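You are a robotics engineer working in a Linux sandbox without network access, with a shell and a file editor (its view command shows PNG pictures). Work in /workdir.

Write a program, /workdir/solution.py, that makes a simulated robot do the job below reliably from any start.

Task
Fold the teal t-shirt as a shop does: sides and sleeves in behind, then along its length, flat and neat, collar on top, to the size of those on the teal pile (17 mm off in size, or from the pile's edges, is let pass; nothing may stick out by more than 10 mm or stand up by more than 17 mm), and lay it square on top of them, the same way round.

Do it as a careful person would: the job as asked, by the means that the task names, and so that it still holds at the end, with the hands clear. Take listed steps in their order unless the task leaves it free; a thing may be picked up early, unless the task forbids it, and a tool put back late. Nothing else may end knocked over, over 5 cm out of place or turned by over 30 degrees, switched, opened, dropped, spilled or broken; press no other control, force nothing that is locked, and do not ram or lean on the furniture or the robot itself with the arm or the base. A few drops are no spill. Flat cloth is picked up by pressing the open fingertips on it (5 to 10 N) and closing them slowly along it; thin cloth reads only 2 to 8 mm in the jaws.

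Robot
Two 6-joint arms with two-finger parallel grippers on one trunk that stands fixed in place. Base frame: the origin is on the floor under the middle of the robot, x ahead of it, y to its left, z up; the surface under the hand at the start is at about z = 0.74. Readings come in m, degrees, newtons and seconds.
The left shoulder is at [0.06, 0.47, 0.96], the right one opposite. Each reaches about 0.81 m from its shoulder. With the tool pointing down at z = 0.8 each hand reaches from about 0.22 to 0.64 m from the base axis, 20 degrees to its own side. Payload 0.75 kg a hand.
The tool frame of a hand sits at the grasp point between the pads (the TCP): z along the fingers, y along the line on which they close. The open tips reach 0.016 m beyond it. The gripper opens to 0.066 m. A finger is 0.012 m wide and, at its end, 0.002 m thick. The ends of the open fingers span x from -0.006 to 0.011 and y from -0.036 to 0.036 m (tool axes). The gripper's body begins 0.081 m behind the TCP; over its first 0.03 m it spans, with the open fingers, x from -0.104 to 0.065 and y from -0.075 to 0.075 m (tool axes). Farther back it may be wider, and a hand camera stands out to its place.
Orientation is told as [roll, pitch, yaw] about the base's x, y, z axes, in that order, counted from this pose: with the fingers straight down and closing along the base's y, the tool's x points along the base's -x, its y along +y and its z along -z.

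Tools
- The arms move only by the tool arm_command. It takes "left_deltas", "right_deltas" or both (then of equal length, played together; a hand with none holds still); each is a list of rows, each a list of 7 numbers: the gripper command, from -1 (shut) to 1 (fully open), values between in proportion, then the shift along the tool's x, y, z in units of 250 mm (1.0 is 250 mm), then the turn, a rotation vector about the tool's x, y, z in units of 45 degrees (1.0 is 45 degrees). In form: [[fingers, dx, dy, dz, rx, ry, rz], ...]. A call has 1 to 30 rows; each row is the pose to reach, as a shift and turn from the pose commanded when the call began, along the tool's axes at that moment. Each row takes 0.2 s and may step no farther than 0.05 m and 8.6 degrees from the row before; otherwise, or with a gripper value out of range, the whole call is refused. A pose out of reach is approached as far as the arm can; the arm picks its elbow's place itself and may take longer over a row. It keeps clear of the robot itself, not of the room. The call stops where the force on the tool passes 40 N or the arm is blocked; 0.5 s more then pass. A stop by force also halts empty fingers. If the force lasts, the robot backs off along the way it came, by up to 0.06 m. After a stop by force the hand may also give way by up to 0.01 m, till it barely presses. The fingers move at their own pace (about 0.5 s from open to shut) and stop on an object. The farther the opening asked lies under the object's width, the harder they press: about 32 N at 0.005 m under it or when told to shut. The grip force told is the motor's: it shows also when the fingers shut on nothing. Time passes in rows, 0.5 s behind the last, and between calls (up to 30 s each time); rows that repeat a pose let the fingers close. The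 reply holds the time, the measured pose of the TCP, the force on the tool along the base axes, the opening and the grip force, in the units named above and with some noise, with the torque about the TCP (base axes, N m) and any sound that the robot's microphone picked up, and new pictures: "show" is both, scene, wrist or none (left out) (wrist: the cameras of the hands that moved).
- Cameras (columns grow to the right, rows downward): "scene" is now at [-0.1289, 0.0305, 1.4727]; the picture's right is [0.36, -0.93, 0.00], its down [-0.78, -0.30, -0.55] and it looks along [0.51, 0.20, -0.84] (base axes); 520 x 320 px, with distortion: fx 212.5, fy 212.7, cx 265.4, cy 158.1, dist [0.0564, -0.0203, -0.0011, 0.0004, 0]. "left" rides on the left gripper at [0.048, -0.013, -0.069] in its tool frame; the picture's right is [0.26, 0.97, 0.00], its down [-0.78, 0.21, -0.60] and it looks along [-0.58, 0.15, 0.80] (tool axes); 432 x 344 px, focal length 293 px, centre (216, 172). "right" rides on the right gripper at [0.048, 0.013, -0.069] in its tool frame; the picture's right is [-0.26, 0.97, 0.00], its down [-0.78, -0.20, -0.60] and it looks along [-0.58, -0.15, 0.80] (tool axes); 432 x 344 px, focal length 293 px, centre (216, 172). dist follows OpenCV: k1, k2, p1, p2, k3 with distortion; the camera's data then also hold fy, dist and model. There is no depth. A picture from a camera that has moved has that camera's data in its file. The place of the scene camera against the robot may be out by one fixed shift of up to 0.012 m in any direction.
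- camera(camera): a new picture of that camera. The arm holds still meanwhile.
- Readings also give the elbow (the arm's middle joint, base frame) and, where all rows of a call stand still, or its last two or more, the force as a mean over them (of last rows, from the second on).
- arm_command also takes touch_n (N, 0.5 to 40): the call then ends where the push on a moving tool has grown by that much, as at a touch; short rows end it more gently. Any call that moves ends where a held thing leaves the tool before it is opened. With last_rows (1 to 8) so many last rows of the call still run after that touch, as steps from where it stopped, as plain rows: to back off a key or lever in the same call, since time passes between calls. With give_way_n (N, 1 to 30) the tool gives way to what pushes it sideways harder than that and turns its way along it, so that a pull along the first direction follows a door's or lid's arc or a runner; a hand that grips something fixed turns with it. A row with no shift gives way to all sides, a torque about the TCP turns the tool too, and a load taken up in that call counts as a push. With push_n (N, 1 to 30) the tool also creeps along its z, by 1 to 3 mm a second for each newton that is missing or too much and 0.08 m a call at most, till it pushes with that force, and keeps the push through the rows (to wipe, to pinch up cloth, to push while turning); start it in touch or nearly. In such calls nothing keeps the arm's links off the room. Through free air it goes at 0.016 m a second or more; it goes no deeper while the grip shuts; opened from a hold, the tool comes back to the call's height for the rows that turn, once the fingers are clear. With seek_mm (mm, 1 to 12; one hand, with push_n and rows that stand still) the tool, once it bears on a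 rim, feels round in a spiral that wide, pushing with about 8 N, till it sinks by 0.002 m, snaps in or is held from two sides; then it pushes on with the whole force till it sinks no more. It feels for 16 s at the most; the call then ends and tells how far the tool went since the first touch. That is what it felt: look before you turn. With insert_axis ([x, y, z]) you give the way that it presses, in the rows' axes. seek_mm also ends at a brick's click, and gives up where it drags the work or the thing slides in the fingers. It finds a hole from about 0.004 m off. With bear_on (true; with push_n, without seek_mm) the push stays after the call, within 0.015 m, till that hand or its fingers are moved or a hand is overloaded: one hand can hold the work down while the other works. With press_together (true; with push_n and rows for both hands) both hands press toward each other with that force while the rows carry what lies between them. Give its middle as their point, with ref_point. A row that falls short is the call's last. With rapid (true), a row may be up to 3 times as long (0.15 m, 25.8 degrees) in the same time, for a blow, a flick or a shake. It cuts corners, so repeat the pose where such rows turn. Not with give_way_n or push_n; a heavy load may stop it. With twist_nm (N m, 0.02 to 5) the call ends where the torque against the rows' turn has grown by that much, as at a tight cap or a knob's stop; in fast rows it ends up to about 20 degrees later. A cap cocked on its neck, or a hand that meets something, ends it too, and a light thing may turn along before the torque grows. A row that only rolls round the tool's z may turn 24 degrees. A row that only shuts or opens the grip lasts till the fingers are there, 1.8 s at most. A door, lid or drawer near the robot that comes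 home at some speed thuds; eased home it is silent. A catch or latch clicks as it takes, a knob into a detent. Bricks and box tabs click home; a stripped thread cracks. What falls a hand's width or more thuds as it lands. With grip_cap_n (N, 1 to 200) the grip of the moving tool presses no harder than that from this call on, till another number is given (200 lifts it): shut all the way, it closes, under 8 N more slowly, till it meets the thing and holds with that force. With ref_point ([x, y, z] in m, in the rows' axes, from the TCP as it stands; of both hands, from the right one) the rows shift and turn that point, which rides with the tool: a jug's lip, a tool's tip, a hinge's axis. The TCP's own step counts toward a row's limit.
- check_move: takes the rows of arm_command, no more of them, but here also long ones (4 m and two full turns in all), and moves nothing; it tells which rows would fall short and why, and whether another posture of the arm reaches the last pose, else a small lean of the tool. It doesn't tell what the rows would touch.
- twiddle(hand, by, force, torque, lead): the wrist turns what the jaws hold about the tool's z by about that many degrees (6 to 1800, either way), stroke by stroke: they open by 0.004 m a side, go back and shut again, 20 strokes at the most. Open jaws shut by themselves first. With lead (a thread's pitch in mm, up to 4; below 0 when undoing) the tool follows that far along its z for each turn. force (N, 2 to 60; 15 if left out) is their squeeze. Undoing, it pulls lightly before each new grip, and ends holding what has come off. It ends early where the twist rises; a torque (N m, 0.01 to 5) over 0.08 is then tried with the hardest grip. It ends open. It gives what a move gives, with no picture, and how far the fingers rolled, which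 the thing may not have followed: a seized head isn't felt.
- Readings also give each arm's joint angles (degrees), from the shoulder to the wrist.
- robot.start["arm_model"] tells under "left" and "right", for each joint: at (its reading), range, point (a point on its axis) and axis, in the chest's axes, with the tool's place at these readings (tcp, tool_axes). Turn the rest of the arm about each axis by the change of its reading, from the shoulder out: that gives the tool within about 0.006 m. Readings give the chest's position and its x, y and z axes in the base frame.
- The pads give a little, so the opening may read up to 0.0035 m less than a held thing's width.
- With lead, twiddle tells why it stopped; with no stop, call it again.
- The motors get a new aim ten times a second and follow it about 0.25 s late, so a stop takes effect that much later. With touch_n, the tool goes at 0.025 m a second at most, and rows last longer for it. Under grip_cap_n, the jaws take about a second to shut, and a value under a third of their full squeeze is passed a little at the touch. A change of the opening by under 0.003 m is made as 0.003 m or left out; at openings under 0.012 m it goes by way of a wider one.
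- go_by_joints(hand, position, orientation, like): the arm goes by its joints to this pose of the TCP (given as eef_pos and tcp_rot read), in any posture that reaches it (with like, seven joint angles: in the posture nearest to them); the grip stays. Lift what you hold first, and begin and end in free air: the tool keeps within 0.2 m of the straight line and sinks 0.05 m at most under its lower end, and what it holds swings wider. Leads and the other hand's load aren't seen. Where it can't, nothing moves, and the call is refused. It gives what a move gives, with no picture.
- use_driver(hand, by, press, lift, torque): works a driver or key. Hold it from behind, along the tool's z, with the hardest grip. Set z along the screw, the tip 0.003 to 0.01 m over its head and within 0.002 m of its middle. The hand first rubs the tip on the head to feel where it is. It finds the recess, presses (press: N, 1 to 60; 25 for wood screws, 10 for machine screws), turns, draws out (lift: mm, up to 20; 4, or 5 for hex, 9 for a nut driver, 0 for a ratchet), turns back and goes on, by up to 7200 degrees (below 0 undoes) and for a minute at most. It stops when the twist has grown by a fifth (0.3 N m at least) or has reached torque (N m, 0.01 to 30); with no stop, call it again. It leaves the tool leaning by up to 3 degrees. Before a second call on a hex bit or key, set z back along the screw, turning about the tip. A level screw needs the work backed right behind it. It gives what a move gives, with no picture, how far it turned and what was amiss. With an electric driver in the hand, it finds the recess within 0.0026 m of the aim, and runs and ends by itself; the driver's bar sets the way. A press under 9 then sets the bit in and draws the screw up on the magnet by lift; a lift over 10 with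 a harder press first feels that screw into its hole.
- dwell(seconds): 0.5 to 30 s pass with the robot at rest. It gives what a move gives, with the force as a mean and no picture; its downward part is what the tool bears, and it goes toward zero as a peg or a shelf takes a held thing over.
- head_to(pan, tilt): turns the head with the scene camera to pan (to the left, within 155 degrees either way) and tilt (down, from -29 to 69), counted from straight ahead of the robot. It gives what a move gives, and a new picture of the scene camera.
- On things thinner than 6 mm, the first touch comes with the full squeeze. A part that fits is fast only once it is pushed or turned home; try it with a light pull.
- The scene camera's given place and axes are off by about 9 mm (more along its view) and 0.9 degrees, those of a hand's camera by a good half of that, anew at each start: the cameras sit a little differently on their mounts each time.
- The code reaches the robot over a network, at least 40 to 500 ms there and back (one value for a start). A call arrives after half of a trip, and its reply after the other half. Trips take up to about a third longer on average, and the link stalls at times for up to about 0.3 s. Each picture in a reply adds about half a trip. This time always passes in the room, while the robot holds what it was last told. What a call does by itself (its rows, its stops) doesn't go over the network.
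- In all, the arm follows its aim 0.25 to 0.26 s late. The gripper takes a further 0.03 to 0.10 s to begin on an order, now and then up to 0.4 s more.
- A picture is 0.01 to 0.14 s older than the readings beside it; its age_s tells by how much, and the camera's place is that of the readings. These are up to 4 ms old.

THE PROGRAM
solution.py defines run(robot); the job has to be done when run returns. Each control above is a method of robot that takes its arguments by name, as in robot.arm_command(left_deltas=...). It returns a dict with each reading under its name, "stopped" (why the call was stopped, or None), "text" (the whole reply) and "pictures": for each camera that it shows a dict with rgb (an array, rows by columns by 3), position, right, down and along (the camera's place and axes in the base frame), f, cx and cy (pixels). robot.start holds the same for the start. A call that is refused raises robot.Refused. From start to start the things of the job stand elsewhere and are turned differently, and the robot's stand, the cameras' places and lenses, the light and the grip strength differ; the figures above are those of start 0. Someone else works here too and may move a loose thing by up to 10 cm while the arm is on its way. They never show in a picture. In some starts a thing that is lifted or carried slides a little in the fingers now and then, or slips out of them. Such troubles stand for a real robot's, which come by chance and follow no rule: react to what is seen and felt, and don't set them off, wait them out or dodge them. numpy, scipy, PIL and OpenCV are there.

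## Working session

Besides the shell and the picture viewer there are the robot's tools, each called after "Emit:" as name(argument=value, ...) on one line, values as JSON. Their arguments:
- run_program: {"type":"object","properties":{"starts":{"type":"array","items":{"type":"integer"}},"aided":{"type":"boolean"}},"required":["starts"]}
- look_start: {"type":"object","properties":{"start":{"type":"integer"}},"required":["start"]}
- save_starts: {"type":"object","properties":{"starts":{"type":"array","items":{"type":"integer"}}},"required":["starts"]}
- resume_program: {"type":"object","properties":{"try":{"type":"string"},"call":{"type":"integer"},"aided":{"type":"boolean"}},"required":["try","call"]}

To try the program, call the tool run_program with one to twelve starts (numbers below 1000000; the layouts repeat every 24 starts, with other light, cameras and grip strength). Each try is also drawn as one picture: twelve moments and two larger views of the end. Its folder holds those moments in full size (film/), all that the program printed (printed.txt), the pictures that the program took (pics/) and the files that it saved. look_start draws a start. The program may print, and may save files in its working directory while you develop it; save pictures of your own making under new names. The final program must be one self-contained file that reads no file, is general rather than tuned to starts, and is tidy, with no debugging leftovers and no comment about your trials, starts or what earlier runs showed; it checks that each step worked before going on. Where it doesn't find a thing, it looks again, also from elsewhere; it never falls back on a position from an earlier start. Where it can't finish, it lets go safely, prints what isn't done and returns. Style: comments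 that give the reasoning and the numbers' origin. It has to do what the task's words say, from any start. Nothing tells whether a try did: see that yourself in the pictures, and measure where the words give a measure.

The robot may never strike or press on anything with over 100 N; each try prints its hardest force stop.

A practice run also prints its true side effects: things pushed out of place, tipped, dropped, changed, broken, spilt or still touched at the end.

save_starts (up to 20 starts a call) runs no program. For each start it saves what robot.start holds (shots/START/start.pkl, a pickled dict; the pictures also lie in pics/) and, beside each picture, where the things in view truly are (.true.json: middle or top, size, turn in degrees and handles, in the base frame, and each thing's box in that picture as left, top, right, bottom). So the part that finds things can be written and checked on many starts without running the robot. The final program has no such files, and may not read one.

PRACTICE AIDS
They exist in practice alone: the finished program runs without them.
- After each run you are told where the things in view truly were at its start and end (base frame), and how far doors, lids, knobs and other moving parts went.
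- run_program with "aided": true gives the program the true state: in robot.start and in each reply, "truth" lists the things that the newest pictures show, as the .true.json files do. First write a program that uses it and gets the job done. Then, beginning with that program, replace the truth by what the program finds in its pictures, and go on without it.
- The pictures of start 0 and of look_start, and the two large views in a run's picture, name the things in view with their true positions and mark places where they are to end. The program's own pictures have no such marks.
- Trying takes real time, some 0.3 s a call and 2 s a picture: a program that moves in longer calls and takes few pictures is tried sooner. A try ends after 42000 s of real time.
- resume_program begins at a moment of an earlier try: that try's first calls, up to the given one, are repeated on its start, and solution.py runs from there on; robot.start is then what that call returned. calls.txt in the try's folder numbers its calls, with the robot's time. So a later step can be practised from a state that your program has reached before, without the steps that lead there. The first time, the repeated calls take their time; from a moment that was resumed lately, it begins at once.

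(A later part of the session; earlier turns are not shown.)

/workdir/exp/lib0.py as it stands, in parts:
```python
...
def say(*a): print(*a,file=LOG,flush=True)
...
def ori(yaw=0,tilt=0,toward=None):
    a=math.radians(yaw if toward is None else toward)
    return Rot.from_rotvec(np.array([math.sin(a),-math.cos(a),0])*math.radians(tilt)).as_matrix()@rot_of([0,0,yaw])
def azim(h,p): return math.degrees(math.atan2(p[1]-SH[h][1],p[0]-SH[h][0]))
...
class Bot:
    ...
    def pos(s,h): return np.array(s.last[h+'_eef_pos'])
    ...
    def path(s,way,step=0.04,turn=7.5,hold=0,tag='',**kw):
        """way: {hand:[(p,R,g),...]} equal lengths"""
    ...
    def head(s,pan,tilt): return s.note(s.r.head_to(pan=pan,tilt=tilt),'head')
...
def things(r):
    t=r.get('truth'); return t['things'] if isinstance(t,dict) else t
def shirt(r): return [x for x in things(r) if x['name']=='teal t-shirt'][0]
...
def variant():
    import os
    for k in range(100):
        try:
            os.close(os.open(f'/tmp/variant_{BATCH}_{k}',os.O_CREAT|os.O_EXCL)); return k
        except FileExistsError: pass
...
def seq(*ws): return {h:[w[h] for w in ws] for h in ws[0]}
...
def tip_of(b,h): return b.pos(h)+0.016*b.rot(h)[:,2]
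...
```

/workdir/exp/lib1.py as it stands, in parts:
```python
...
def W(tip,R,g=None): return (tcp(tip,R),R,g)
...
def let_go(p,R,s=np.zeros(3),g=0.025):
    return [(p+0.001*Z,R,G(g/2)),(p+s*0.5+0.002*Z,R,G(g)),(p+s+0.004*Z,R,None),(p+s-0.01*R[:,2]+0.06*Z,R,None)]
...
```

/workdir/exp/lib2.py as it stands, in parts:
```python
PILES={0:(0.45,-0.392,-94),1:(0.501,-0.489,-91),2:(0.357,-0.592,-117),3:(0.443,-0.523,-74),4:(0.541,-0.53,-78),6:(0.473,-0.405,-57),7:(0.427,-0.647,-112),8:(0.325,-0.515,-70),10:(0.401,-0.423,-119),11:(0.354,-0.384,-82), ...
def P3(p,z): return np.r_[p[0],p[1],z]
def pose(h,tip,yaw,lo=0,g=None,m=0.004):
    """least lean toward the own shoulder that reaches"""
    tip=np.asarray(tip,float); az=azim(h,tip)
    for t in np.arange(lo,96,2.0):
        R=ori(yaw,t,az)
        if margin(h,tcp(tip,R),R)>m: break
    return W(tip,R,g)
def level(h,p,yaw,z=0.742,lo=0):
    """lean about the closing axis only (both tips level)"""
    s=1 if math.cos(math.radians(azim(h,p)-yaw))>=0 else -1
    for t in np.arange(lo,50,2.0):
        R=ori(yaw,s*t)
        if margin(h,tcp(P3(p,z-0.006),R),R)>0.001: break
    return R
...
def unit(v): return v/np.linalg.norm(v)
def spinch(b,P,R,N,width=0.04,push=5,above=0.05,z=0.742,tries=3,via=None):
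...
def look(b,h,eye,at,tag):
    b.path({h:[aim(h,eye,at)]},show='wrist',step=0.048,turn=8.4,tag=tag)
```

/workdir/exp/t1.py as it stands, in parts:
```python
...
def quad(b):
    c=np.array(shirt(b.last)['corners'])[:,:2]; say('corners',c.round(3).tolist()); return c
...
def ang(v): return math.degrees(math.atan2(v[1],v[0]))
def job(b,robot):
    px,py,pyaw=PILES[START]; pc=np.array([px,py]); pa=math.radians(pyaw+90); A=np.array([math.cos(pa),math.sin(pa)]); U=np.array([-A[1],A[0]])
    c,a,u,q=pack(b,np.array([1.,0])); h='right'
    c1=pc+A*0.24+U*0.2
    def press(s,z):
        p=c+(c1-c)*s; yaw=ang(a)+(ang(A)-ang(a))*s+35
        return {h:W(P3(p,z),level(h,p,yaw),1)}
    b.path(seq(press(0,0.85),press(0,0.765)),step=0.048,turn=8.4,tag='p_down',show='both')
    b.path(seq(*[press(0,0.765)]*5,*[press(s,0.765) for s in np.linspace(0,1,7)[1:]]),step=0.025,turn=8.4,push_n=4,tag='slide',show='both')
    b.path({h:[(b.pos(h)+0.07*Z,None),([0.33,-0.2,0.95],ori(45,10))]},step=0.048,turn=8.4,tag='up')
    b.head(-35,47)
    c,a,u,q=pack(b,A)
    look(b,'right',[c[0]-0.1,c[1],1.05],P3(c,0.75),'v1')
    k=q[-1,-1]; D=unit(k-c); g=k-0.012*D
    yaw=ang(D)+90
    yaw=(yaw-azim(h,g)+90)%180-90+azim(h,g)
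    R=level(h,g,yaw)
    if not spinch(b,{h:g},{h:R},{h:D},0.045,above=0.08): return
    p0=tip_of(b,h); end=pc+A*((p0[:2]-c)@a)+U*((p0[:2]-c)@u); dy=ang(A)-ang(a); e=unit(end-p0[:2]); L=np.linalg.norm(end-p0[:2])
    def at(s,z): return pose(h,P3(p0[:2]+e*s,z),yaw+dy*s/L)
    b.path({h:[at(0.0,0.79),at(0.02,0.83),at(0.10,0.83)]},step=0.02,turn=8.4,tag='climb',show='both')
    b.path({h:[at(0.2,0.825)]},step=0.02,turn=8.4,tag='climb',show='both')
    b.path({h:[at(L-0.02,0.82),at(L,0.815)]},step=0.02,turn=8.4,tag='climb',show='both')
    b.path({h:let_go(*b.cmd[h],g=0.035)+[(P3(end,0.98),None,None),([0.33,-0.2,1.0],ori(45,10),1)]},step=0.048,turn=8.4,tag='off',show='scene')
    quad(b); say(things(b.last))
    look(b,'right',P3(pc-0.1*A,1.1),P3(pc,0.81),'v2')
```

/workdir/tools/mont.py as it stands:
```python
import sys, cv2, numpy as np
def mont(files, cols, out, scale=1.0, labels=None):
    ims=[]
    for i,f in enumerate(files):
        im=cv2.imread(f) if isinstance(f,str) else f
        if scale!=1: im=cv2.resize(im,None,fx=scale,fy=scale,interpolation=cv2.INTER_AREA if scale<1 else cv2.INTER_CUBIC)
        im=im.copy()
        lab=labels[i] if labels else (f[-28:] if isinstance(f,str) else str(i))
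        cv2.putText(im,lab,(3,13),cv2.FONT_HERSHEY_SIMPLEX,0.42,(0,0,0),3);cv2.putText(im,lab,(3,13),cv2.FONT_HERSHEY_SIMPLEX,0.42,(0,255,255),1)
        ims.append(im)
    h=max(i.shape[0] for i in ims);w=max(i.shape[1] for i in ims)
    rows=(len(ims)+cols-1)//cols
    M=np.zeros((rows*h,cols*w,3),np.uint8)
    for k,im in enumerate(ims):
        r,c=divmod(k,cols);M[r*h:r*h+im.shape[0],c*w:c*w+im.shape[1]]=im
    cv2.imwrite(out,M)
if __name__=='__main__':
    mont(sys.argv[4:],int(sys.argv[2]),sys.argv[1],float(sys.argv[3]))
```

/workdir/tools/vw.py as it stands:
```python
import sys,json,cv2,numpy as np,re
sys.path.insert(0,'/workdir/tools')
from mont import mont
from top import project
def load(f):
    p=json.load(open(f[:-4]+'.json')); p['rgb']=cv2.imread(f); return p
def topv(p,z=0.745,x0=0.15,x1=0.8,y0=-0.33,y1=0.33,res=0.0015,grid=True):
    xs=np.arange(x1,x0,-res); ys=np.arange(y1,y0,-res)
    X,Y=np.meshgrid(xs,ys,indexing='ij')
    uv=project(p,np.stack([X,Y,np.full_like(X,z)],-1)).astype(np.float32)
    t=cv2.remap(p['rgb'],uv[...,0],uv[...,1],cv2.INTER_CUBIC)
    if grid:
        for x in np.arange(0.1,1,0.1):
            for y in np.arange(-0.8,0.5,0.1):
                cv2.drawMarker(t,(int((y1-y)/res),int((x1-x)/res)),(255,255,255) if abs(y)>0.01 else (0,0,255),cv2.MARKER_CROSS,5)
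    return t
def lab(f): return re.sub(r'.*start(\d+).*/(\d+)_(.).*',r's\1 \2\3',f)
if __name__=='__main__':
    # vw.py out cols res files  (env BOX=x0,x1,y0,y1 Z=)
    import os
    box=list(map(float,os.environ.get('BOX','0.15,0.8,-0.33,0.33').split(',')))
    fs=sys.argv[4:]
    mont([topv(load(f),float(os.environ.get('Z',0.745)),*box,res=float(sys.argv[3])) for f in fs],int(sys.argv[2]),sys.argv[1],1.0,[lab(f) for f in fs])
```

View /workdir/v/a.png

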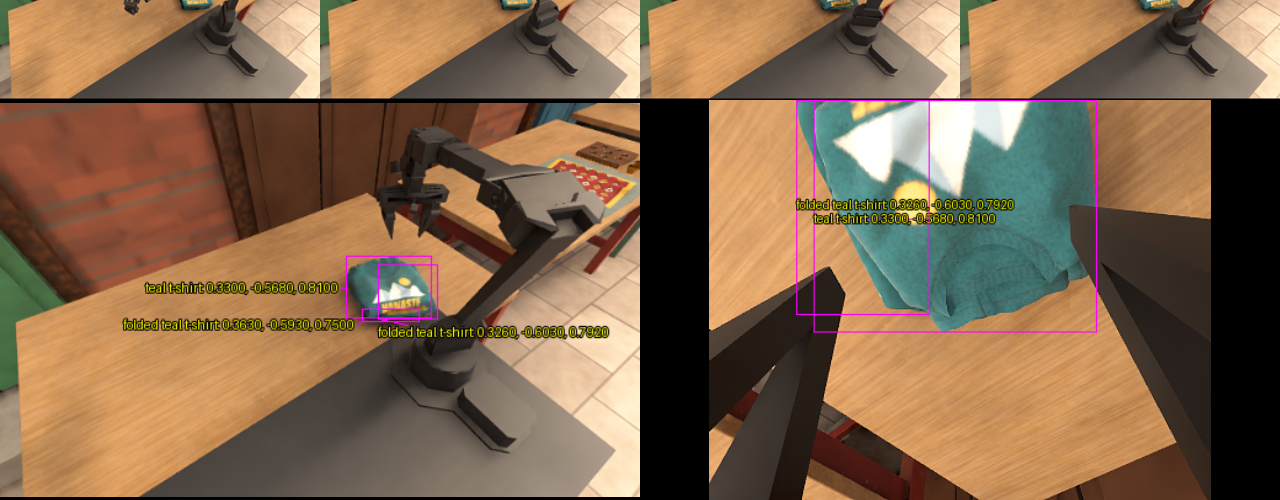

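```bash
cd /workdir && python - <<'EOF'
s=open('exp/t1.py').read()
i=s.index("    b.path({h:[at(0.0,0.79)")
s=s[:i]+'''    def tell(): say('   piles',[(x['centre'],x.get('yaw')) for x in things(b.last) if x['name'].startswith('fold') and x['centre'][2]>0.76]); quad(b)
    b.path({h:[at(0.0,0.79),at(0.02,0.84),at(0.10,0.85),at(0.22,0.85)]},step=0.02,turn=8.4,tag='climb',show='both'); tell()
    for s in (L-0.05,L-0.02,L+0.005):
        b.path({h:[at(s,0.85)]},step=0.02,turn=8.4,tag='climb',show='both'); tell()
    b.path({h:[at(L+0.012,0.825)]},step=0.02,turn=8.4,tag='climb',show='both'); tell()
    b.path({h:let_go(*b.cmd[h],g=0.035)+[(P3(end,0.98),None,None),([0.33,-0.2,1.0],ori(45,10),1)]},step=0.048,turn=8.4,tag='off',show='scene')
    look(b,'right',P3(pc-0.17*A,1.15),P3(pc-0.03*A,0.81),'v2'); tell()
'''
s=s.replace("    look(b,'right',[c[0]-0.1,c[1],1.05],P3(c,0.75),'v1')\n","").replace("c1=pc+A*0.24+U*0.2","c1=pc+A*0.24+U*0.19")
open('exp/t1.py','w').write(s)
EOF
cat exp/lib0.py exp/lib1.py exp/lib2.py exp/t1.py > solution.py
```

```text
(no output)
```

Emit:
resume_program(try="runs/011_start2", call=34, aided=true)

```text
start 2: the program ran to its end; ended at 145 s after 14 calls; force stops 0; side effects: none; picture: runs/013_start2/film.png
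truly, at the start (base frame, m): teal t-shirt middle [0.386, -0.03, 0.768], its own corners (two of the hem, then the upper outer ends) [[0.321, -0.022, 0.742], [0.363, -0.104, 0.742], [0.397, -0.125, 0.741], [0.329, 0.045, 0.741]], the middle of its top edge [0.487, -0.034, 0.742], 20% lying open; folded teal t-shirt middle [0.357, -0.592, 0.792], turned -117.0 degrees; folded teal t-shirt middle [0.356, -0.596, 0.771], turned -116.0 degrees; folded teal t-shirt middle [0.363, -0.593, 0.75], turned -119.0 degrees
truly, at the end (base frame, m): teal t-shirt middle [0.313, -0.567, 0.812], its own corners (two of the hem, then the upper outer ends) [[0.449, -0.547, 0.812], [0.42, -0.638, 0.813], [0.296, -0.543, 0.824], [0.284, -0.555, 0.807]], the middle of its top edge [0.402, -0.602, 0.808], 29% lying open; folded teal t-shirt middle [0.334, -0.603, 0.792], turned -110.0 degrees; folded teal t-shirt middle [0.363, -0.593, 0.75], turned -119.0 degrees
```

```bash
cd /workdir && cut -c1-200 runs/013_start2/log.txt | grep -E "piles|corners|   right" | tail -22
```

```text
     right [0.5376, -0.558, 0.7912] [0.2, -0.1, -75.4] err [-0. -5.  1.] F [0.5, -0.2, 0.5] gap 0.046 0.0
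     right [0.5379, -0.5576, 0.7702] [0.4, -0.2, -75.8] err [ 0. -9.  2.] F [0.5, -0.8, 0.4] gap 0.046 0.0
     right [0.5392, -0.5565, 0.7639] [0.4, -0.4, -75.7] err [ 1. -7. -4.] F [-0.5, 0.0, 6.4] gap 0.0045 33.5
     right [0.326, -0.602, 0.8622] [-0.5, 0.7, -75.6] err [ 1.  5. -4.] F [2.1, -0.2, -0.3] gap 0.0042 33.1
   piles [([0.341, -0.6, 0.792], -113.0), ([0.355, -0.596, 0.771], -116.0)]
corners [[0.322, -0.61], [0.481, -0.661], [0.545, -0.507], [0.344, -0.452]]
     right [0.2839, -0.6114, 0.8625] [-0.4, 0.7, -75.6] err [ 2.  5. -3.] F [1.6, -0.5, -0.8] gap 0.0042 33.3
   piles [([0.334, -0.603, 0.792], -111.0), ([0.355, -0.596, 0.771], -116.0)]
corners [[0.28, -0.62], [0.456, -0.676], [0.508, -0.519], [0.31, -0.452]]
     right [0.255, -0.6193, 0.8635] [-0.2, 0.7, -75.7] err [ 2.  4. -2.] F [2.2, -0.5, -0.9] gap 0.0042 33.4
   piles [([0.334, -0.603, 0.792], -110.0)]
corners [[0.251, -0.629], [0.431, -0.687], [0.478, -0.528], [0.281, -0.455]]
     right [0.2305, -0.6257, 0.8637] [-0.2, 0.7, -75.6] err [ 2.  3. -2.] F [1.1, -0.8, -0.7] gap 0.0042 32.9
   piles [([0.334, -0.603, 0.792], -110.0)]
corners [[0.226, -0.636], [0.406, -0.693], [0.457, -0.522], [0.255, -0.458]]
     right [0.2253, -0.6275, 0.8424] [0.3, 0.0, -75.5] err [3. 3. 1.] F [1.0, -0.3, 0.4] gap 0.0042 33.1
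   piles [([0.334, -0.603, 0.792], -110.0)]
corners [[0.221, -0.638], [0.405, -0.693], [0.457, -0.525], [0.253, -0.459]]
     right [0.3283, -0.2032, 0.9929] [-0.3, -8.7, 44.1] err [-2. -3. -7.] F [-1.7, -1.4, -0.7] gap 0.0643 0.1
     right [0.2444, -0.5307, 1.0725] [0.1, 2.5, -27.2] err [-2.  5. -7.] F [-1.0, 0.8, -0.8] gap 0.0643 0.0
   piles [([0.334, -0.603, 0.792], -110.0)]
corners [[0.203, -0.627], [0.406, -0.693], [0.456, -0.522], [0.253, -0.458]]
```

```bash
cd /workdir && python - <<'EOF'
s=open('exp/t1.py').read()
i=s.index("    b.path({h:[at(0.0,0.79)")
j=s.index("    b.path({h:let_go")
s=s[:i]+'''    v=variant(); say('variant',v)
    if v<2:
        H=(0.89,0.93)[v]
        b.path({h:[at(0.0,0.79),at(0.02,0.84),at(0.08,H),at(0.18,H)]},step=0.025,turn=8.4,tag='climb',show='both'); tell()
        b.path({h:[at(L-0.08,H)]},step=0.025,turn=8.4,tag='climb',show='both'); tell()
        b.path({h:[at(L-0.02,0.86),at(L+0.005,0.825)]},step=0.02,turn=8.4,tag='climb',show='both'); tell()
    else:
        b.path({h:[at(0.0,0.79),at(0.02,0.85)]},step=0.025,turn=8.4,tag='climb')
        b.path({h:[at(L-0.02,0.86)]},step=0.149,turn=25,rapid=True,tag='climb',show='both'); tell()
        b.path({h:[at(L+0.005,0.825)]},step=0.02,turn=8.4,tag='climb',show='both'); tell()
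'''+s[j:]
s=s.replace("def job(b,robot):\n","BATCH='t1'\ndef job(b,robot):\n    def tell(): say('   piles',[(x['centre'],x.get('yaw')) for x in things(b.last) if x['name'].startswith('fold') and x['centre'][2]>0.76]); quad(b)\n")
s=s.replace("c1=pc+A*0.24+U*0.19","c1=pc+A*0.215+U*0.205")
open('exp/t1.py','w').write(s)
EOF
cat exp/lib0.py exp/lib1.py exp/lib2.py exp/t1.py > solution.py
```

```text
(no output)
```

Emit:
resume_program(try="runs/011_start2", call=34, aided=true)

```text
start 2: the program ran to its end; ended at 142 s after 12 calls; force stops 0; side effects: none; picture: runs/014_start2/film.png
truly, at the start (base frame, m): teal t-shirt middle [0.386, -0.03, 0.768], its own corners (two of the hem, then the upper outer ends) [[0.321, -0.022, 0.742], [0.363, -0.104, 0.742], [0.397, -0.125, 0.741], [0.329, 0.045, 0.741]], the middle of its top edge [0.487, -0.034, 0.742], 20% lying open; folded teal t-shirt middle [0.357, -0.592, 0.792], turned -117.0 degrees; folded teal t-shirt middle [0.356, -0.596, 0.771], turned -116.0 degrees; folded teal t-shirt middle [0.363, -0.593, 0.75], turned -119.0 degrees
truly, at the end (base frame, m): teal t-shirt middle [0.32, -0.57, 0.814], its own corners (two of the hem, then the upper outer ends) [[0.455, -0.555, 0.817], [0.424, -0.647, 0.815], [0.301, -0.545, 0.821], [0.29, -0.56, 0.807]], the middle of its top edge [0.409, -0.607, 0.808], 30% lying open; folded teal t-shirt middle [0.357, -0.592, 0.792], turned -117.0 degrees; folded teal t-shirt middle [0.356, -0.596, 0.771], turned -116.0 degrees; folded teal t-shirt middle [0.363, -0.593, 0.75], turned -119.0 degrees
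```

Emit:
resume_program(try="runs/011_start2", call=34, aided=true)

```text
start 2: the program ran to its end; ended at 142 s after 12 calls; force stops 0; side effects: none; picture: runs/015_start2/film.png
truly, at the start (base frame, m): teal t-shirt middle [0.386, -0.03, 0.768], its own corners (two of the hem, then the upper outer ends) [[0.321, -0.022, 0.742], [0.363, -0.104, 0.742], [0.397, -0.125, 0.741], [0.329, 0.045, 0.741]], the middle of its top edge [0.487, -0.034, 0.742], 20% lying open; folded teal t-shirt middle [0.357, -0.592, 0.792], turned -117.0 degrees; folded teal t-shirt middle [0.356, -0.596, 0.771], turned -116.0 degrees; folded teal t-shirt middle [0.363, -0.593, 0.75], turned -119.0 degrees
truly, at the end (base frame, m): teal t-shirt middle [0.322, -0.571, 0.814], its own corners (two of the hem, then the upper outer ends) [[0.462, -0.552, 0.818], [0.42, -0.654, 0.823], [0.307, -0.546, 0.82], [0.297, -0.559, 0.807]], the middle of its top edge [0.409, -0.612, 0.808], 30% lying open; folded teal t-shirt middle [0.357, -0.592, 0.792], turned -117.0 degrees; folded teal t-shirt middle [0.356, -0.596, 0.771], turned -116.0 degrees; folded teal t-shirt middle [0.363, -0.593, 0.75], turned -119.0 degrees
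```

Emit:
resume_program(try="runs/011_start2", call=34, aided=true)

```text
start 2: the program ran to its end; ended at 139 s after 12 calls; force stops 0; side effects: none; picture: runs/016_start2/film.png
truly, at the start (base frame, m): teal t-shirt middle [0.386, -0.03, 0.768], its own corners (two of the hem, then the upper outer ends) [[0.321, -0.022, 0.742], [0.363, -0.104, 0.742], [0.397, -0.125, 0.741], [0.329, 0.045, 0.741]], the middle of its top edge [0.487, -0.034, 0.742], 20% lying open; folded teal t-shirt middle [0.357, -0.592, 0.792], turned -117.0 degrees; folded teal t-shirt middle [0.356, -0.596, 0.771], turned -116.0 degrees; folded teal t-shirt middle [0.363, -0.593, 0.75], turned -119.0 degrees
truly, at the end (base frame, m): teal t-shirt middle [0.319, -0.559, 0.809], its own corners (two of the hem, then the upper outer ends) [[0.454, -0.519, 0.794], [0.431, -0.62, 0.814], [0.304, -0.534, 0.821], [0.289, -0.547, 0.807]], the middle of its top edge [0.411, -0.589, 0.808], 28% lying open; folded teal t-shirt middle [0.341, -0.605, 0.792], turned -106.0 degrees; folded teal t-shirt middle [0.355, -0.596, 0.771], turned -116.0 degrees; folded teal t-shirt middle [0.363, -0.593, 0.75], turned -119.0 degrees
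```

```bash
cd /workdir && for r in 014 015 016; do cut -c1-200 runs/${r}_start2/log.txt | grep -E "variant|piles|corners" | tail -9; grep shirt runs/${r}_start2/log.txt | tail -1; python tools/pics.py v/t$r.png 5 0.7 $r 's:climb:-3,s:climb:-2,s:climb:-1,s:off,r:v2'; done; python tools/mont.py 1 v/a.png 1 v/t014.png v/t015.png v/t016.png
```

```text
variant 0
   piles [([0.357, -0.592, 0.792], -117.0), ([0.356, -0.596, 0.771], -116.0)]
corners [[0.346, -0.593], [0.489, -0.658], [0.54, -0.487], [0.345, -0.444]]
   piles [([0.357, -0.592, 0.792], -117.0), ([0.356, -0.596, 0.771], -116.0)]
corners [[0.306, -0.606], [0.463, -0.675], [0.51, -0.508], [0.315, -0.448]]
   piles [([0.357, -0.592, 0.792], -117.0), ([0.356, -0.596, 0.771], -116.0)]
corners [[0.226, -0.637], [0.408, -0.697], [0.468, -0.515], [0.262, -0.459]]
   piles [([0.357, -0.592, 0.792], -117.0), ([0.356, -0.596, 0.771], -116.0)]
corners [[0.207, -0.626], [0.408, -0.697], [0.47, -0.521], [0.264, -0.458]]
     shirt [[0.455, -0.555, 0.817], [0.424, -0.647, 0.815], [0.301, -0.545, 0.821], [0.29, -0.56, 0.807]] [0.409, -0.607, 0.808] 0.3 0.836
variant 1
   piles [([0.357, -0.592, 0.792], -117.0), ([0.356, -0.596, 0.771], -116.0)]
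corners [[0.345, -0.593], [0.471, -0.671], [0.508, -0.489], [0.331, -0.45]]
   piles [([0.357, -0.592, 0.792], -117.0), ([0.356, -0.596, 0.771], -116.0)]
corners [[0.301, -0.598], [0.434, -0.679], [0.495, -0.528], [0.305, -0.453]]
   piles [([0.357, -0.592, 0.792], -117.0), ([0.356, -0.596, 0.771], -116.0)]
corners [[0.225, -0.636], [0.415, -0.694], [0.47, -0.518], [0.27, -0.458]]
   piles [([0.357, -0.592, 0.792], -117.0), ([0.356, -0.596, 0.771], -116.0)]
corners [[0.206, -0.625], [0.415, -0.694], [0.47, -0.519], [0.269, -0.457]]
     shirt [[0.462, -0.552, 0.818], [0.42, -0.654, 0.823], [0.307, -0.546, 0.82], [0.297, -0.559, 0.807]] [0.409, -0.612, 0.808] 0.3 0.836
corners [[0.414, -0.071], [0.625, -0.083], [0.631, 0.109], [0.424, 0.117]]
corners [[0.509, -0.531], [0.698, -0.629], [0.781, -0.458], [0.594, -0.365]]
variant 2
   piles [([0.341, -0.605, 0.792], -106.0), ([0.355, -0.596, 0.771], -116.0)]
corners [[0.267, -0.641], [0.44, -0.665], [0.469, -0.495], [0.265, -0.458]]
   piles [([0.341, -0.605, 0.792], -106.0), ([0.355, -0.596, 0.771], -116.0)]
corners [[0.24, -0.65], [0.422, -0.672], [0.454, -0.513], [0.25, -0.458]]
   piles [([0.341, -0.605, 0.792], -106.0), ([0.355, -0.596, 0.771], -116.0)]
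corners [[0.211, -0.626], [0.422, -0.672], [0.452, -0.509], [0.25, -0.458]]
     shirt [[0.454, -0.519, 0.794], [0.431, -0.62, 0.814], [0.304, -0.534, 0.821], [0.289, -0.547, 0.807]] [0.411, -0.589, 0.808] 0.28 0.834Traceback (most recent call last):
  File "/workdir/tools/mont.py", line 18, in <module>
    mont(sys.argv[4:],int(sys.argv[2]),sys.argv[1],float(sys.argv[3]))
                      ~~~^^^^^^^^^^^^^
ValueError: invalid literal for int() with base 10: 'v/a.png'
```

View /workdir/v/a.png

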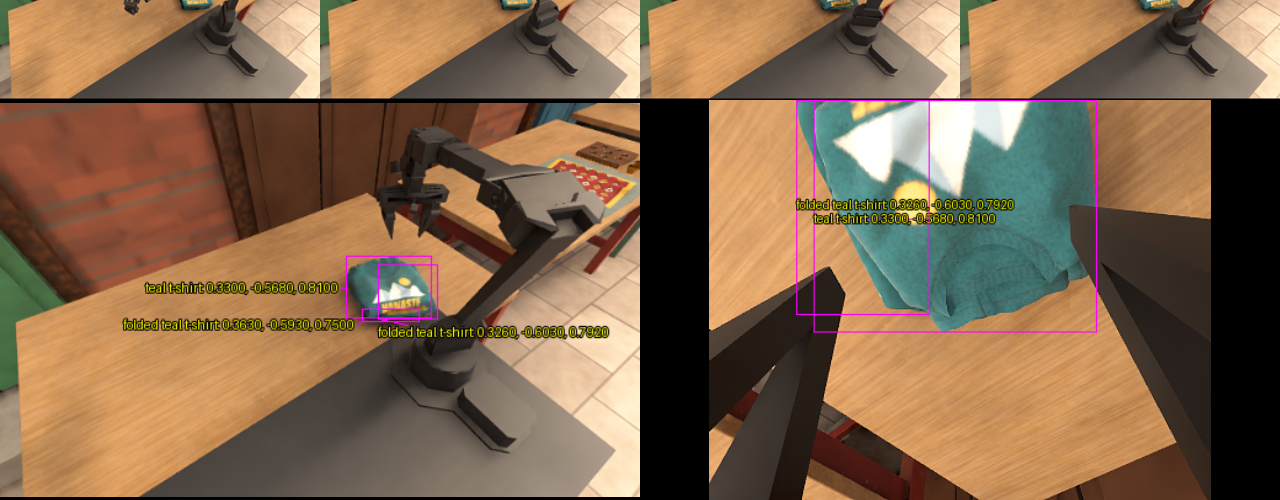

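```bash
cd /workdir && python tools/mont.py v/a.png 1 1 v/t014.png v/t015.png
```

```text
(no output)
```

View /workdir/v/a.png

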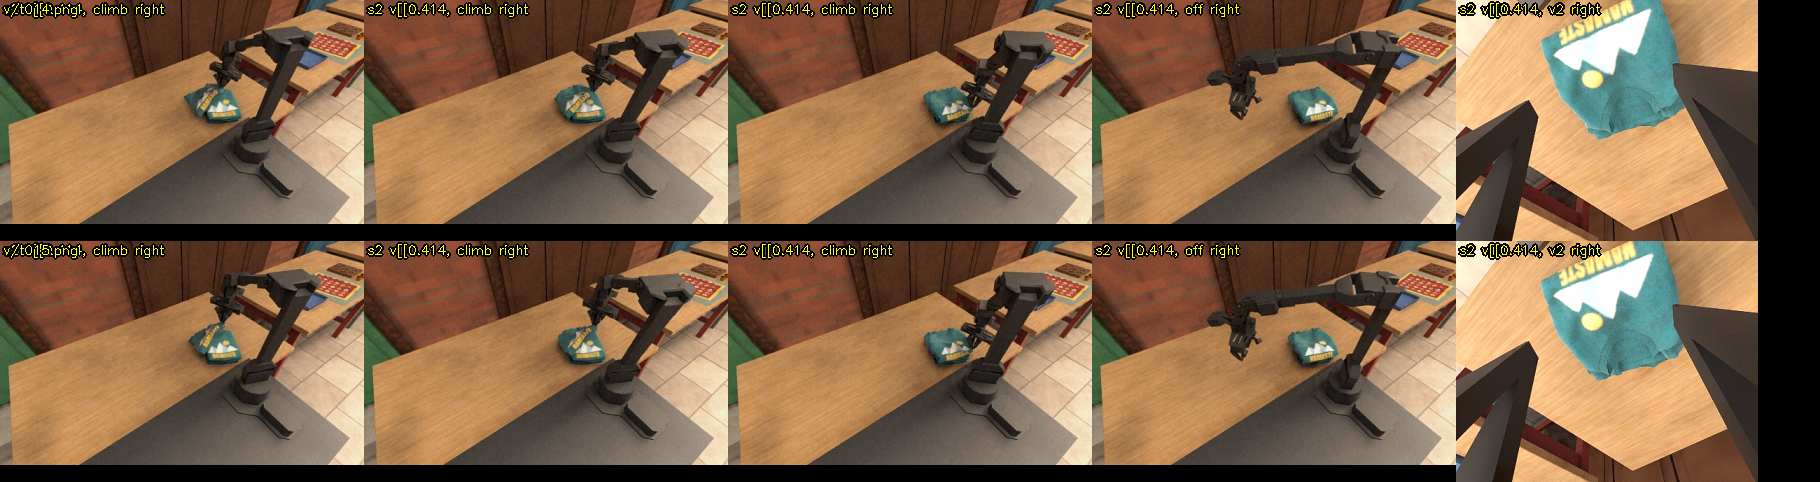

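```bash
cd /workdir && cat > exp/t2.py <<'EOF'
START=2; BATCH='t2'
def quad(b): return np.array(shirt(b.last)['corners'])[:,:2]
def pack(b,A):
    c=quad(b); m=c.mean(0); U=np.array([-A[1],A[0]])
    q={(np.sign((p-m)@A),np.sign((p-m)@U)):p for p in c}
    a=unit(q[1,1]+q[1,-1]-q[-1,1]-q[-1,-1])
    return m,a,np.array([-a[1],a[0]]),q
def ang(v): return math.degrees(math.atan2(v[1],v[0]))
#        pre-position   grip          closing  H    steer
TESTS=[((0.26,0.0),  (-0.098,0.0),   180,   0.90, 0),
       ((0.0,0.225), (-0.01,-0.085), -90,   0.90, 0),
       ((0.25,0.15), (-0.095,-0.085),-140,  0.91, 0)]
def job(b,robot):
    v=variant(); say('variant',v); pre,grip,cl,H,steer=TESTS[v]
    px,py,pyaw=PILES[START]; pc=np.array([px,py]); pa=math.radians(pyaw+90); A=np.array([math.cos(pa),math.sin(pa)]); U=np.array([-A[1],A[0]])
    def tell():
        c=np.array(shirt(b.last)['corners']); say('  TELL',[(x['centre'],x.get('yaw')) for x in things(b.last) if x['name'].startswith('fold') and x['centre'][2]>0.78],np.round(1000*np.c_[(c[:,:2]-pc)@A,(c[:,:2]-pc)@U,c[:,2]-0.802]).astype(int).tolist(),shirt(b.last)['top_z'])
    c,a,u,q=pack(b,np.array([1.,0])); h='right'
    c1=pc+A*pre[0]+U*pre[1]; mid=pc+A*max(pre[0],0)+U*0.3
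    def press(p,s,z):
        yaw=ang(a)+(ang(A)-ang(a))*s+35
        return {h:W(P3(p,z),level(h,p,yaw),1)}
    b.path(seq(press(c,0,0.85),press(c,0,0.765)),step=0.048,turn=8.4,tag='p_down')
    b.path(seq(*[press(c,0,0.765)]*4,*[press(c+(mid-c)*s,s,0.765) for s in (0.33,0.66,1)],press(c1,1,0.765)),step=0.035,turn=8.4,push_n=4,tag='slide')
    b.path({h:[(b.pos(h)+0.09*Z,None),([0.33,-0.2,0.95],ori(45,10))]},step=0.048,turn=8.4,tag='up')
    b.head(-35,47)
    c,a,u,q=pack(b,A); tell()
    g=c+a*grip[0]+u*grip[1]; D=a*math.cos(math.radians(cl))+u*math.sin(math.radians(cl))
    yaw=ang(D)+90
    yaw=(yaw-azim(h,g)+90)%180-90+azim(h,g)
    R=level(h,g,yaw)
    if not spinch(b,{h:g},{h:R},{h:D},0.045,above=0.09): return
    p0=tip_of(b,h); end=pc+A*((p0[:2]-c)@a)+U*((p0[:2]-c)@u); dy=ang(A)-ang(a); e=unit(end-p0[:2]); L=np.linalg.norm(end-p0[:2]); n=np.array([-e[1],e[0]])
    def at(s,z,o=0): return pose(h,P3(p0[:2]+e*s+n*o,z),yaw+dy*s/L)
    b.path({h:[at(0.0,0.79),at(0.01,0.84),at(0.05,H,steer/2),at(L-0.13,H,steer)]},step=0.025,turn=8.4,tag='climb',show='both'); tell()
    b.path({h:[at(L-0.07,H,steer)]},step=0.025,turn=8.4,tag='climb',show='both'); tell()
    b.path({h:[at(L-0.025,0.86),at(L-0.008,0.825)]},step=0.02,turn=8.4,tag='climb',show='both'); tell()
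    b.path({h:let_go(*b.cmd[h],g=0.035)+[(P3(end,0.98),None,None),([0.33,-0.2,1.0],ori(45,10),1)]},step=0.048,turn=8.4,tag='off',show='scene')
    b.path({h:[(P3(pc-0.12*A,1.08),ori(ang(A),-8),1)]},step=0.048,turn=8.4,tag='v2',show='wrist'); tell()
EOF
cat exp/lib0.py exp/lib1.py exp/lib2.py exp/t2.py > solution.py
```

```text
(no output)
```

Emit:
resume_program(try="runs/011_start2", call=34, aided=true)

```text
start 2: the program ran to its end; ended at 139 s after 12 calls; force stops 0; side effects: none; picture: runs/017_start2/film.png
truly, at the start (base frame, m): teal t-shirt middle [0.386, -0.03, 0.768], its own corners (two of the hem, then the upper outer ends) [[0.321, -0.022, 0.742], [0.363, -0.104, 0.742], [0.397, -0.125, 0.741], [0.329, 0.045, 0.741]], the middle of its top edge [0.487, -0.034, 0.742], 20% lying open; folded teal t-shirt middle [0.357, -0.592, 0.792], turned -117.0 degrees; folded teal t-shirt middle [0.356, -0.596, 0.771], turned -116.0 degrees; folded teal t-shirt middle [0.363, -0.593, 0.75], turned -119.0 degrees
truly, at the end (base frame, m): teal t-shirt middle [0.346, -0.595, 0.815], its own corners (two of the hem, then the upper outer ends) [[0.479, -0.636, 0.806], [0.425, -0.695, 0.82], [0.332, -0.563, 0.825], [0.323, -0.577, 0.807]], the middle of its top edge [0.408, -0.655, 0.808], 29% lying open; folded teal t-shirt middle [0.357, -0.592, 0.792], turned -117.0 degrees; folded teal t-shirt middle [0.356, -0.596, 0.771], turned -116.0 degrees; folded teal t-shirt middle [0.363, -0.593, 0.75], turned -119.0 degrees
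```

Emit:
resume_program(try="runs/011_start2", call=34, aided=true)

```text
start 2: the program ran to its end; ended at 131 s after 12 calls; force stops 0; side effects: none; picture: runs/018_start2/film.png
truly, at the start (base frame, m): teal t-shirt middle [0.386, -0.03, 0.768], its own corners (two of the hem, then the upper outer ends) [[0.321, -0.022, 0.742], [0.363, -0.104, 0.742], [0.397, -0.125, 0.741], [0.329, 0.045, 0.741]], the middle of its top edge [0.487, -0.034, 0.742], 20% lying open; folded teal t-shirt middle [0.357, -0.592, 0.792], turned -117.0 degrees; folded teal t-shirt middle [0.356, -0.596, 0.771], turned -116.0 degrees; folded teal t-shirt middle [0.363, -0.593, 0.75], turned -119.0 degrees
truly, at the end (base frame, m): teal t-shirt middle [0.366, -0.527, 0.793], its own corners (two of the hem, then the upper outer ends) [[0.479, -0.411, 0.756], [0.499, -0.486, 0.751], [0.373, -0.564, 0.83], [0.368, -0.504, 0.796]], the middle of its top edge [0.418, -0.6, 0.804], 34% lying open; folded teal t-shirt middle [0.351, -0.607, 0.792], turned -112.0 degrees; folded teal t-shirt middle [0.355, -0.596, 0.771], turned -116.0 degrees; folded teal t-shirt middle [0.363, -0.593, 0.75], turned -119.0 degrees
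```

Emit:
resume_program(try="runs/011_start2", call=34, aided=true)

```text
start 2: the program ran to its end; ended at 141 s after 12 calls; force stops 0; side effects: none; picture: runs/019_start2/film.png
truly, at the start (base frame, m): teal t-shirt middle [0.386, -0.03, 0.768], its own corners (two of the hem, then the upper outer ends) [[0.321, -0.022, 0.742], [0.363, -0.104, 0.742], [0.397, -0.125, 0.741], [0.329, 0.045, 0.741]], the middle of its top edge [0.487, -0.034, 0.742], 20% lying open; folded teal t-shirt middle [0.357, -0.592, 0.792], turned -117.0 degrees; folded teal t-shirt middle [0.356, -0.596, 0.771], turned -116.0 degrees; folded teal t-shirt middle [0.363, -0.593, 0.75], turned -119.0 degrees
truly, at the end (base frame, m): teal t-shirt middle [0.345, -0.585, 0.815], its own corners (two of the hem, then the upper outer ends) [[0.481, -0.599, 0.812], [0.43, -0.683, 0.818], [0.333, -0.557, 0.821], [0.317, -0.568, 0.807]], the middle of its top edge [0.422, -0.638, 0.808], 31% lying open; folded teal t-shirt middle [0.357, -0.592, 0.792], turned -117.0 degrees; folded teal t-shirt middle [0.355, -0.596, 0.771], turned -116.0 degrees; folded teal t-shirt middle [0.363, -0.593, 0.75], turned -119.0 degrees
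```

```bash
cd /workdir && for r in 017 018 019; do cut -c1-200 runs/${r}_start2/log.txt | grep -E "variant|TELL" | tail -9; CROP=170,50,390,230 python tools/pics.py v/t$r.png 4 1.5 $r 's:climb:-3,s:climb:-2,s:climb:-1,s:off'; python tools/pics.py v/u$r.png 1 0.785 $r 'r:v2'; python tools/mont.py v/t$r.png 2 1 v/t$r.png v/u$r.png; done; python tools/mont.py v/a.png 1 1 v/t017.png v/t018.png v/t019.png; python -c "
import cv2;cv2.imwrite('v/a.png',cv2.imread('v/a.png')[:,:1660])"
```

```text
variant 0
  TELL [([0.357, -0.592, 0.792], -117.0)] [[158, -78, -47], [371, -79, -59], [368, 111, -56], [158, 109, -45]] 0.785
  TELL [([0.357, -0.592, 0.792], -117.0)] [[22, -79, 72], [159, -107, -60], [189, 78, -60], [9, 88, 50]] 0.917
  TELL [([0.357, -0.592, 0.792], -117.0)] [[-35, -82, 97], [125, -98, -24], [151, 63, -36], [-47, 79, 47]] 0.921
  TELL [([0.357, -0.592, 0.792], -117.0)] [[-96, -84, 31], [101, -115, -5], [133, 67, -15], [-82, 93, 5]] 0.86
  TELL [([0.357, -0.592, 0.792], -117.0)] [[-110, -84, 20], [101, -115, -6], [133, 67, -15], [-82, 93, 5]] 0.845
variant 1
  TELL [([0.357, -0.592, 0.792], -117.0)] [[-100, 145, -48], [114, 144, -59], [111, 334, -56], [-99, 332, -45]] 0.785
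  TELL [([0.357, -0.592, 0.792], -117.0)] [[-119, 156, -30], [50, 14, 70], [147, 148, -60], [33, 303, -55]] 0.915
  TELL [([0.356, -0.595, 0.792], -116.0)] [[-125, 101, -18], [50, -42, 67], [125, 132, -60], [-3, 269, -56]] 0.916
  TELL [([0.351, -0.607, 0.792], -112.0)] [[-128, 76, -6], [51, -91, 1], [110, 127, -55], [-15, 248, -56]] 0.847
  TELL [([0.351, -0.607, 0.792], -112.0)] [[-130, 80, -14], [57, -89, 5], [110, 127, -55], [-15, 248, -56]] 0.84
variant 2
  TELL [([0.357, -0.592, 0.792], -117.0)] [[146, 70, -47], [359, 67, -59], [356, 258, -56], [147, 256, -45]] 0.785
  TELL [([0.357, -0.592, 0.792], -117.0)] [[13, -23, 94], [147, -53, -38], [163, 135, -51], [-36, 114, 5]] 0.922
  TELL [([0.357, -0.592, 0.792], -117.0)] [[-36, -54, 95], [125, -76, 3], [129, 97, -38], [-74, 99, 19]] 0.924
  TELL [([0.357, -0.592, 0.792], -117.0)] [[-85, -91, 15], [112, -92, -2], [113, 99, -10], [-100, 94, 16]] 0.845
  TELL [([0.357, -0.592, 0.792], -117.0)] [[-104, -88, 24], [112, -92, -2], [113, 99, -11], [-100, 95, 14]] 0.838
```

View /workdir/v/a.png

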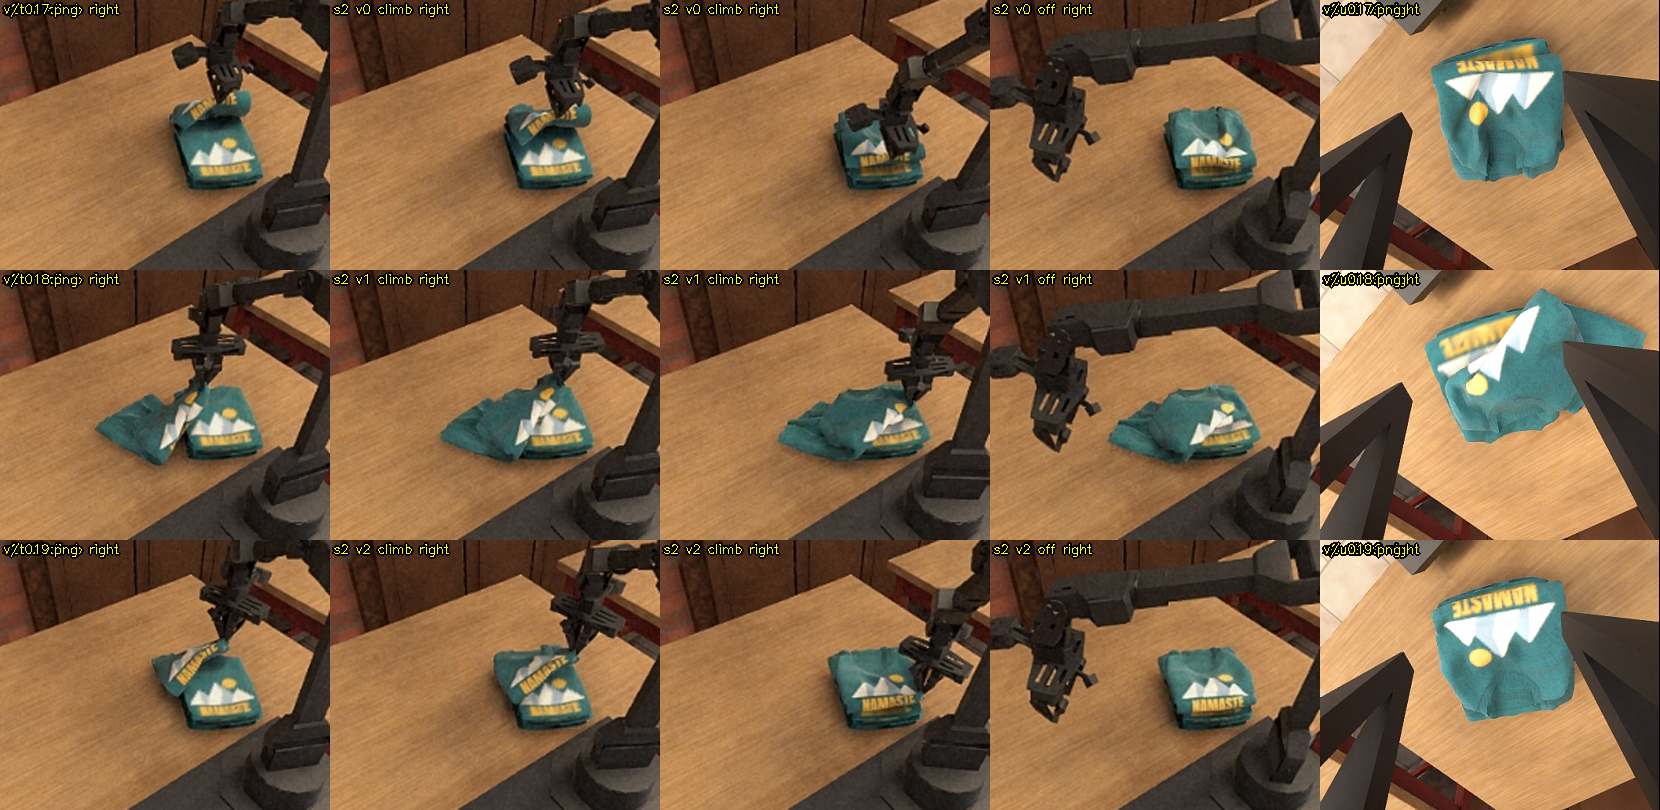

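```bash
cd /workdir && python - <<'EOF'
import pickle,glob,numpy as np,collections
C=collections.Counter()
for d in sorted(glob.glob('runs/*_start*')):
    try: L=pickle.load(open(d+'/log.pkl','rb'))
    except Exception: continue
    prev={}; pile=None; heap=None; held={'left':0,'right':0}
    for i,(t,r,c) in enumerate(L):
        if r.get('stopped'): C[r['stopped'][:50]]+=1
        T=r.get('truth') or []
        if isinstance(T,dict): T=T['things']
        for x in T:
            if x['name'].startswith('fold') and x['centre'][2]>0.785:
                p=np.array(x['centre'])
                if pile is not None and np.linalg.norm(p-pile)>0.01: print(d,i,t,'pile moved',np.round(p-pile,3))
                pile=p
            if x['name']=='teal t-shirt' and i<4 and 'lift' not in t and 'pinch' not in t and d<'runs/012':
                p=np.array(x['centre'])
                if heap is not None and np.linalg.norm(p-heap)>0.01: print(d,i,t,'heap moved',np.round(p-heap,3))
                heap=p
        for h in held:
            g=r.get(h+'_finger_gap')
            if g is None: continue
            if 0.001<held[h]<0.012 and g<0.0006: print(d,i,t,h,'lost',held[h],g)
            held[h]=g
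print(C)
EOF
head -12 runs/011_start1/log.txt | cut -c1-170; head -12 runs/011_start5/log.txt | grep -A2 pinch| cut -c1-170
```

```text
variant 5 wide 0.015 shake 0 mode 2
[1] head t=1.3 real=1 stop=None []
     shirt [[0.335, 0.039, 0.742], [0.365, -0.048, 0.742], [0.395, -0.075, 0.741], [0.353, 0.104, 0.741]] [0.498, 0.003, 0.742] 0.21 0.813
[2] down both t=4.2 real=12 stop=None []
     left [0.3224, 0.0901, 0.7784] [0.6, -14.3, -55.8] err [ 7. -4.  6.] F [0.3, -0.3, 0.0] gap 0.0541 0.1
     right [0.3833, -0.0718, 0.7779] [0.1, -14.4, 50.8] err [2. 5. 6.] F [0.0, 0.6, 0.6] gap 0.0541 0.1
     shirt [[0.335, 0.039, 0.742], [0.366, -0.046, 0.741], [0.395, -0.075, 0.741], [0.353, 0.104, 0.741]] [0.498, 0.003, 0.742] 0.21 0.812
[3] pinch both t=8.7 real=76 stop=None []
     left [0.3237, 0.087, 0.7559] [0.3, -14.1, -55.6] err [  8.  -7. -16.] F [-1.6, 2.3, 6.3] gap 0.0 23.2
     right [0.3866, -0.069, 0.7597] [0.1, -14.6, 51.0] err [  5.   8. -12.] F [-2.9, -2.0, 6.4] gap 0.0018 33.3
     shirt [[0.335, 0.039, 0.742], [0.368, -0.046, 0.742], [0.399, -0.072, 0.741], [0.353, 0.104, 0.741]] [0.498, 0.003, 0.742] 0.2 0.812
[3] pinch both t=7.4 real=64 stop=None []
     left [0.3215, -0.0037, 0.7596] [0.2, -14.7, -61.2] err [  5.  -6. -12.] F [-1.1, 2.2, 5.5] gap 0.0 21.7
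     right [0.3943, -0.1628, 0.7605] [-0.1, -14.3, 43.3] err [  9.   3. -12.] F [-3.3, -2.6, 6.5] gap 0.0017 28.5Traceback (most recent call last):
  File "<stdin>", line 7, in <module>
ValueError: not enough values to unpack (expected 3, got 2)
```

```bash
cd /workdir && python - <<'EOF'
import pickle,glob,numpy as np,collections
C=collections.Counter()
for d in sorted(glob.glob('runs/*_start*')):
    try: L=pickle.load(open(d+'/log.pkl','rb'))
    except Exception: continue
    prev={}; pile=None; heap=None; held={'left':0,'right':0}
    for i,e in enumerate(L):
        t,r=e[:2]
        if r.get('stopped'): C[r['stopped'][:50]]+=1
        T=r.get('truth') or []
        if isinstance(T,dict): T=T['things']
        for x in T:
            if x['name'].startswith('fold') and x['centre'][2]>0.785:
                p=np.array(x['centre'])
                if pile is not None and np.linalg.norm(p-pile)>0.01: print(d,i,t,'pile moved',np.round(p-pile,3))
                pile=p
            if x['name']=='teal t-shirt' and i<4 and 'lift' not in t and 'pinch' not in t and d<'runs/012':
                p=np.array(x['centre'])
                if heap is not None and np.linalg.norm(p-heap)>0.01: print(d,i,t,'heap moved',np.round(p-heap,3))
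                heap=p
        for h in held:
            g=r.get(h+'_finger_gap')
            if g is None: continue
            if 0.001<held[h]<0.012 and g<0.0006: print(d,i,t,h,'lost',held[h],g)
            held[h]=g
print(C)
EOF
python tools/pics.py v/a.png 6 0.65 011 'l:down:0,l:pinch:0,r:down:0' 0,1,2,3,4,5,6,7
```

```text
runs/005_start1 6  both left lost 0.0077 0.0
runs/005_start2 5  both left lost 0.0067 0.0
runs/008_start4 15 sleeve left left lost 0.0018 0.0
runs/010_start0 35 place right pile moved [-0.026  0.     0.   ]
runs/012_start2 11 climb right pile moved [-0.031 -0.011  0.   ]
runs/013_start2 8 climb right pile moved [-0.016 -0.008  0.   ]
runs/016_start2 9 climb right pile moved [-0.016 -0.013  0.   ]
runs/018_start2 10 climb right pile moved [-0.005 -0.012  0.   ]
Counter({'stopped in row 3 (right hand): the force on the to': 10, 'stopped in row 1 (right hand): the force on the to': 4, 'stopped in row 2 (right hand): the force on the to': 4, 'stopped in row 2 (left hand): the force on the too': 4, 'stopped in row 2 (left hand): the arm was blocked ': 4, 'stopped in row 3 (left hand): the force on the too': 2, 'stopped in row 1 (left hand): the force on the too': 2, 'stopped in row 8 (right hand): the force on the to': 2, 'stopped in row 2 (right hand): the arm was blocked': 2, 'stopped in row 8 (right hand): the arm was blocked': 2, 'stopped in row 1 (left hand): the held thing left ': 1, 'stopped in row 12 (left hand): the held thing left': 1, 'stopped in row 4 (left hand): the force on the too': 1, 'stopped in row 8 (left hand): the force on the too': 1, 'stopped in row 3 (left hand): the held thing left ': 1, 'stopped in row 1 (left hand): the arm was blocked ': 1, 'stopped in row 6 (left hand): the force on the too': 1, 'stopped in row 1 (right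 hand): the arm was blocked': 1, 'stopped in row 6 (left hand): the held thing left ': 1})
```

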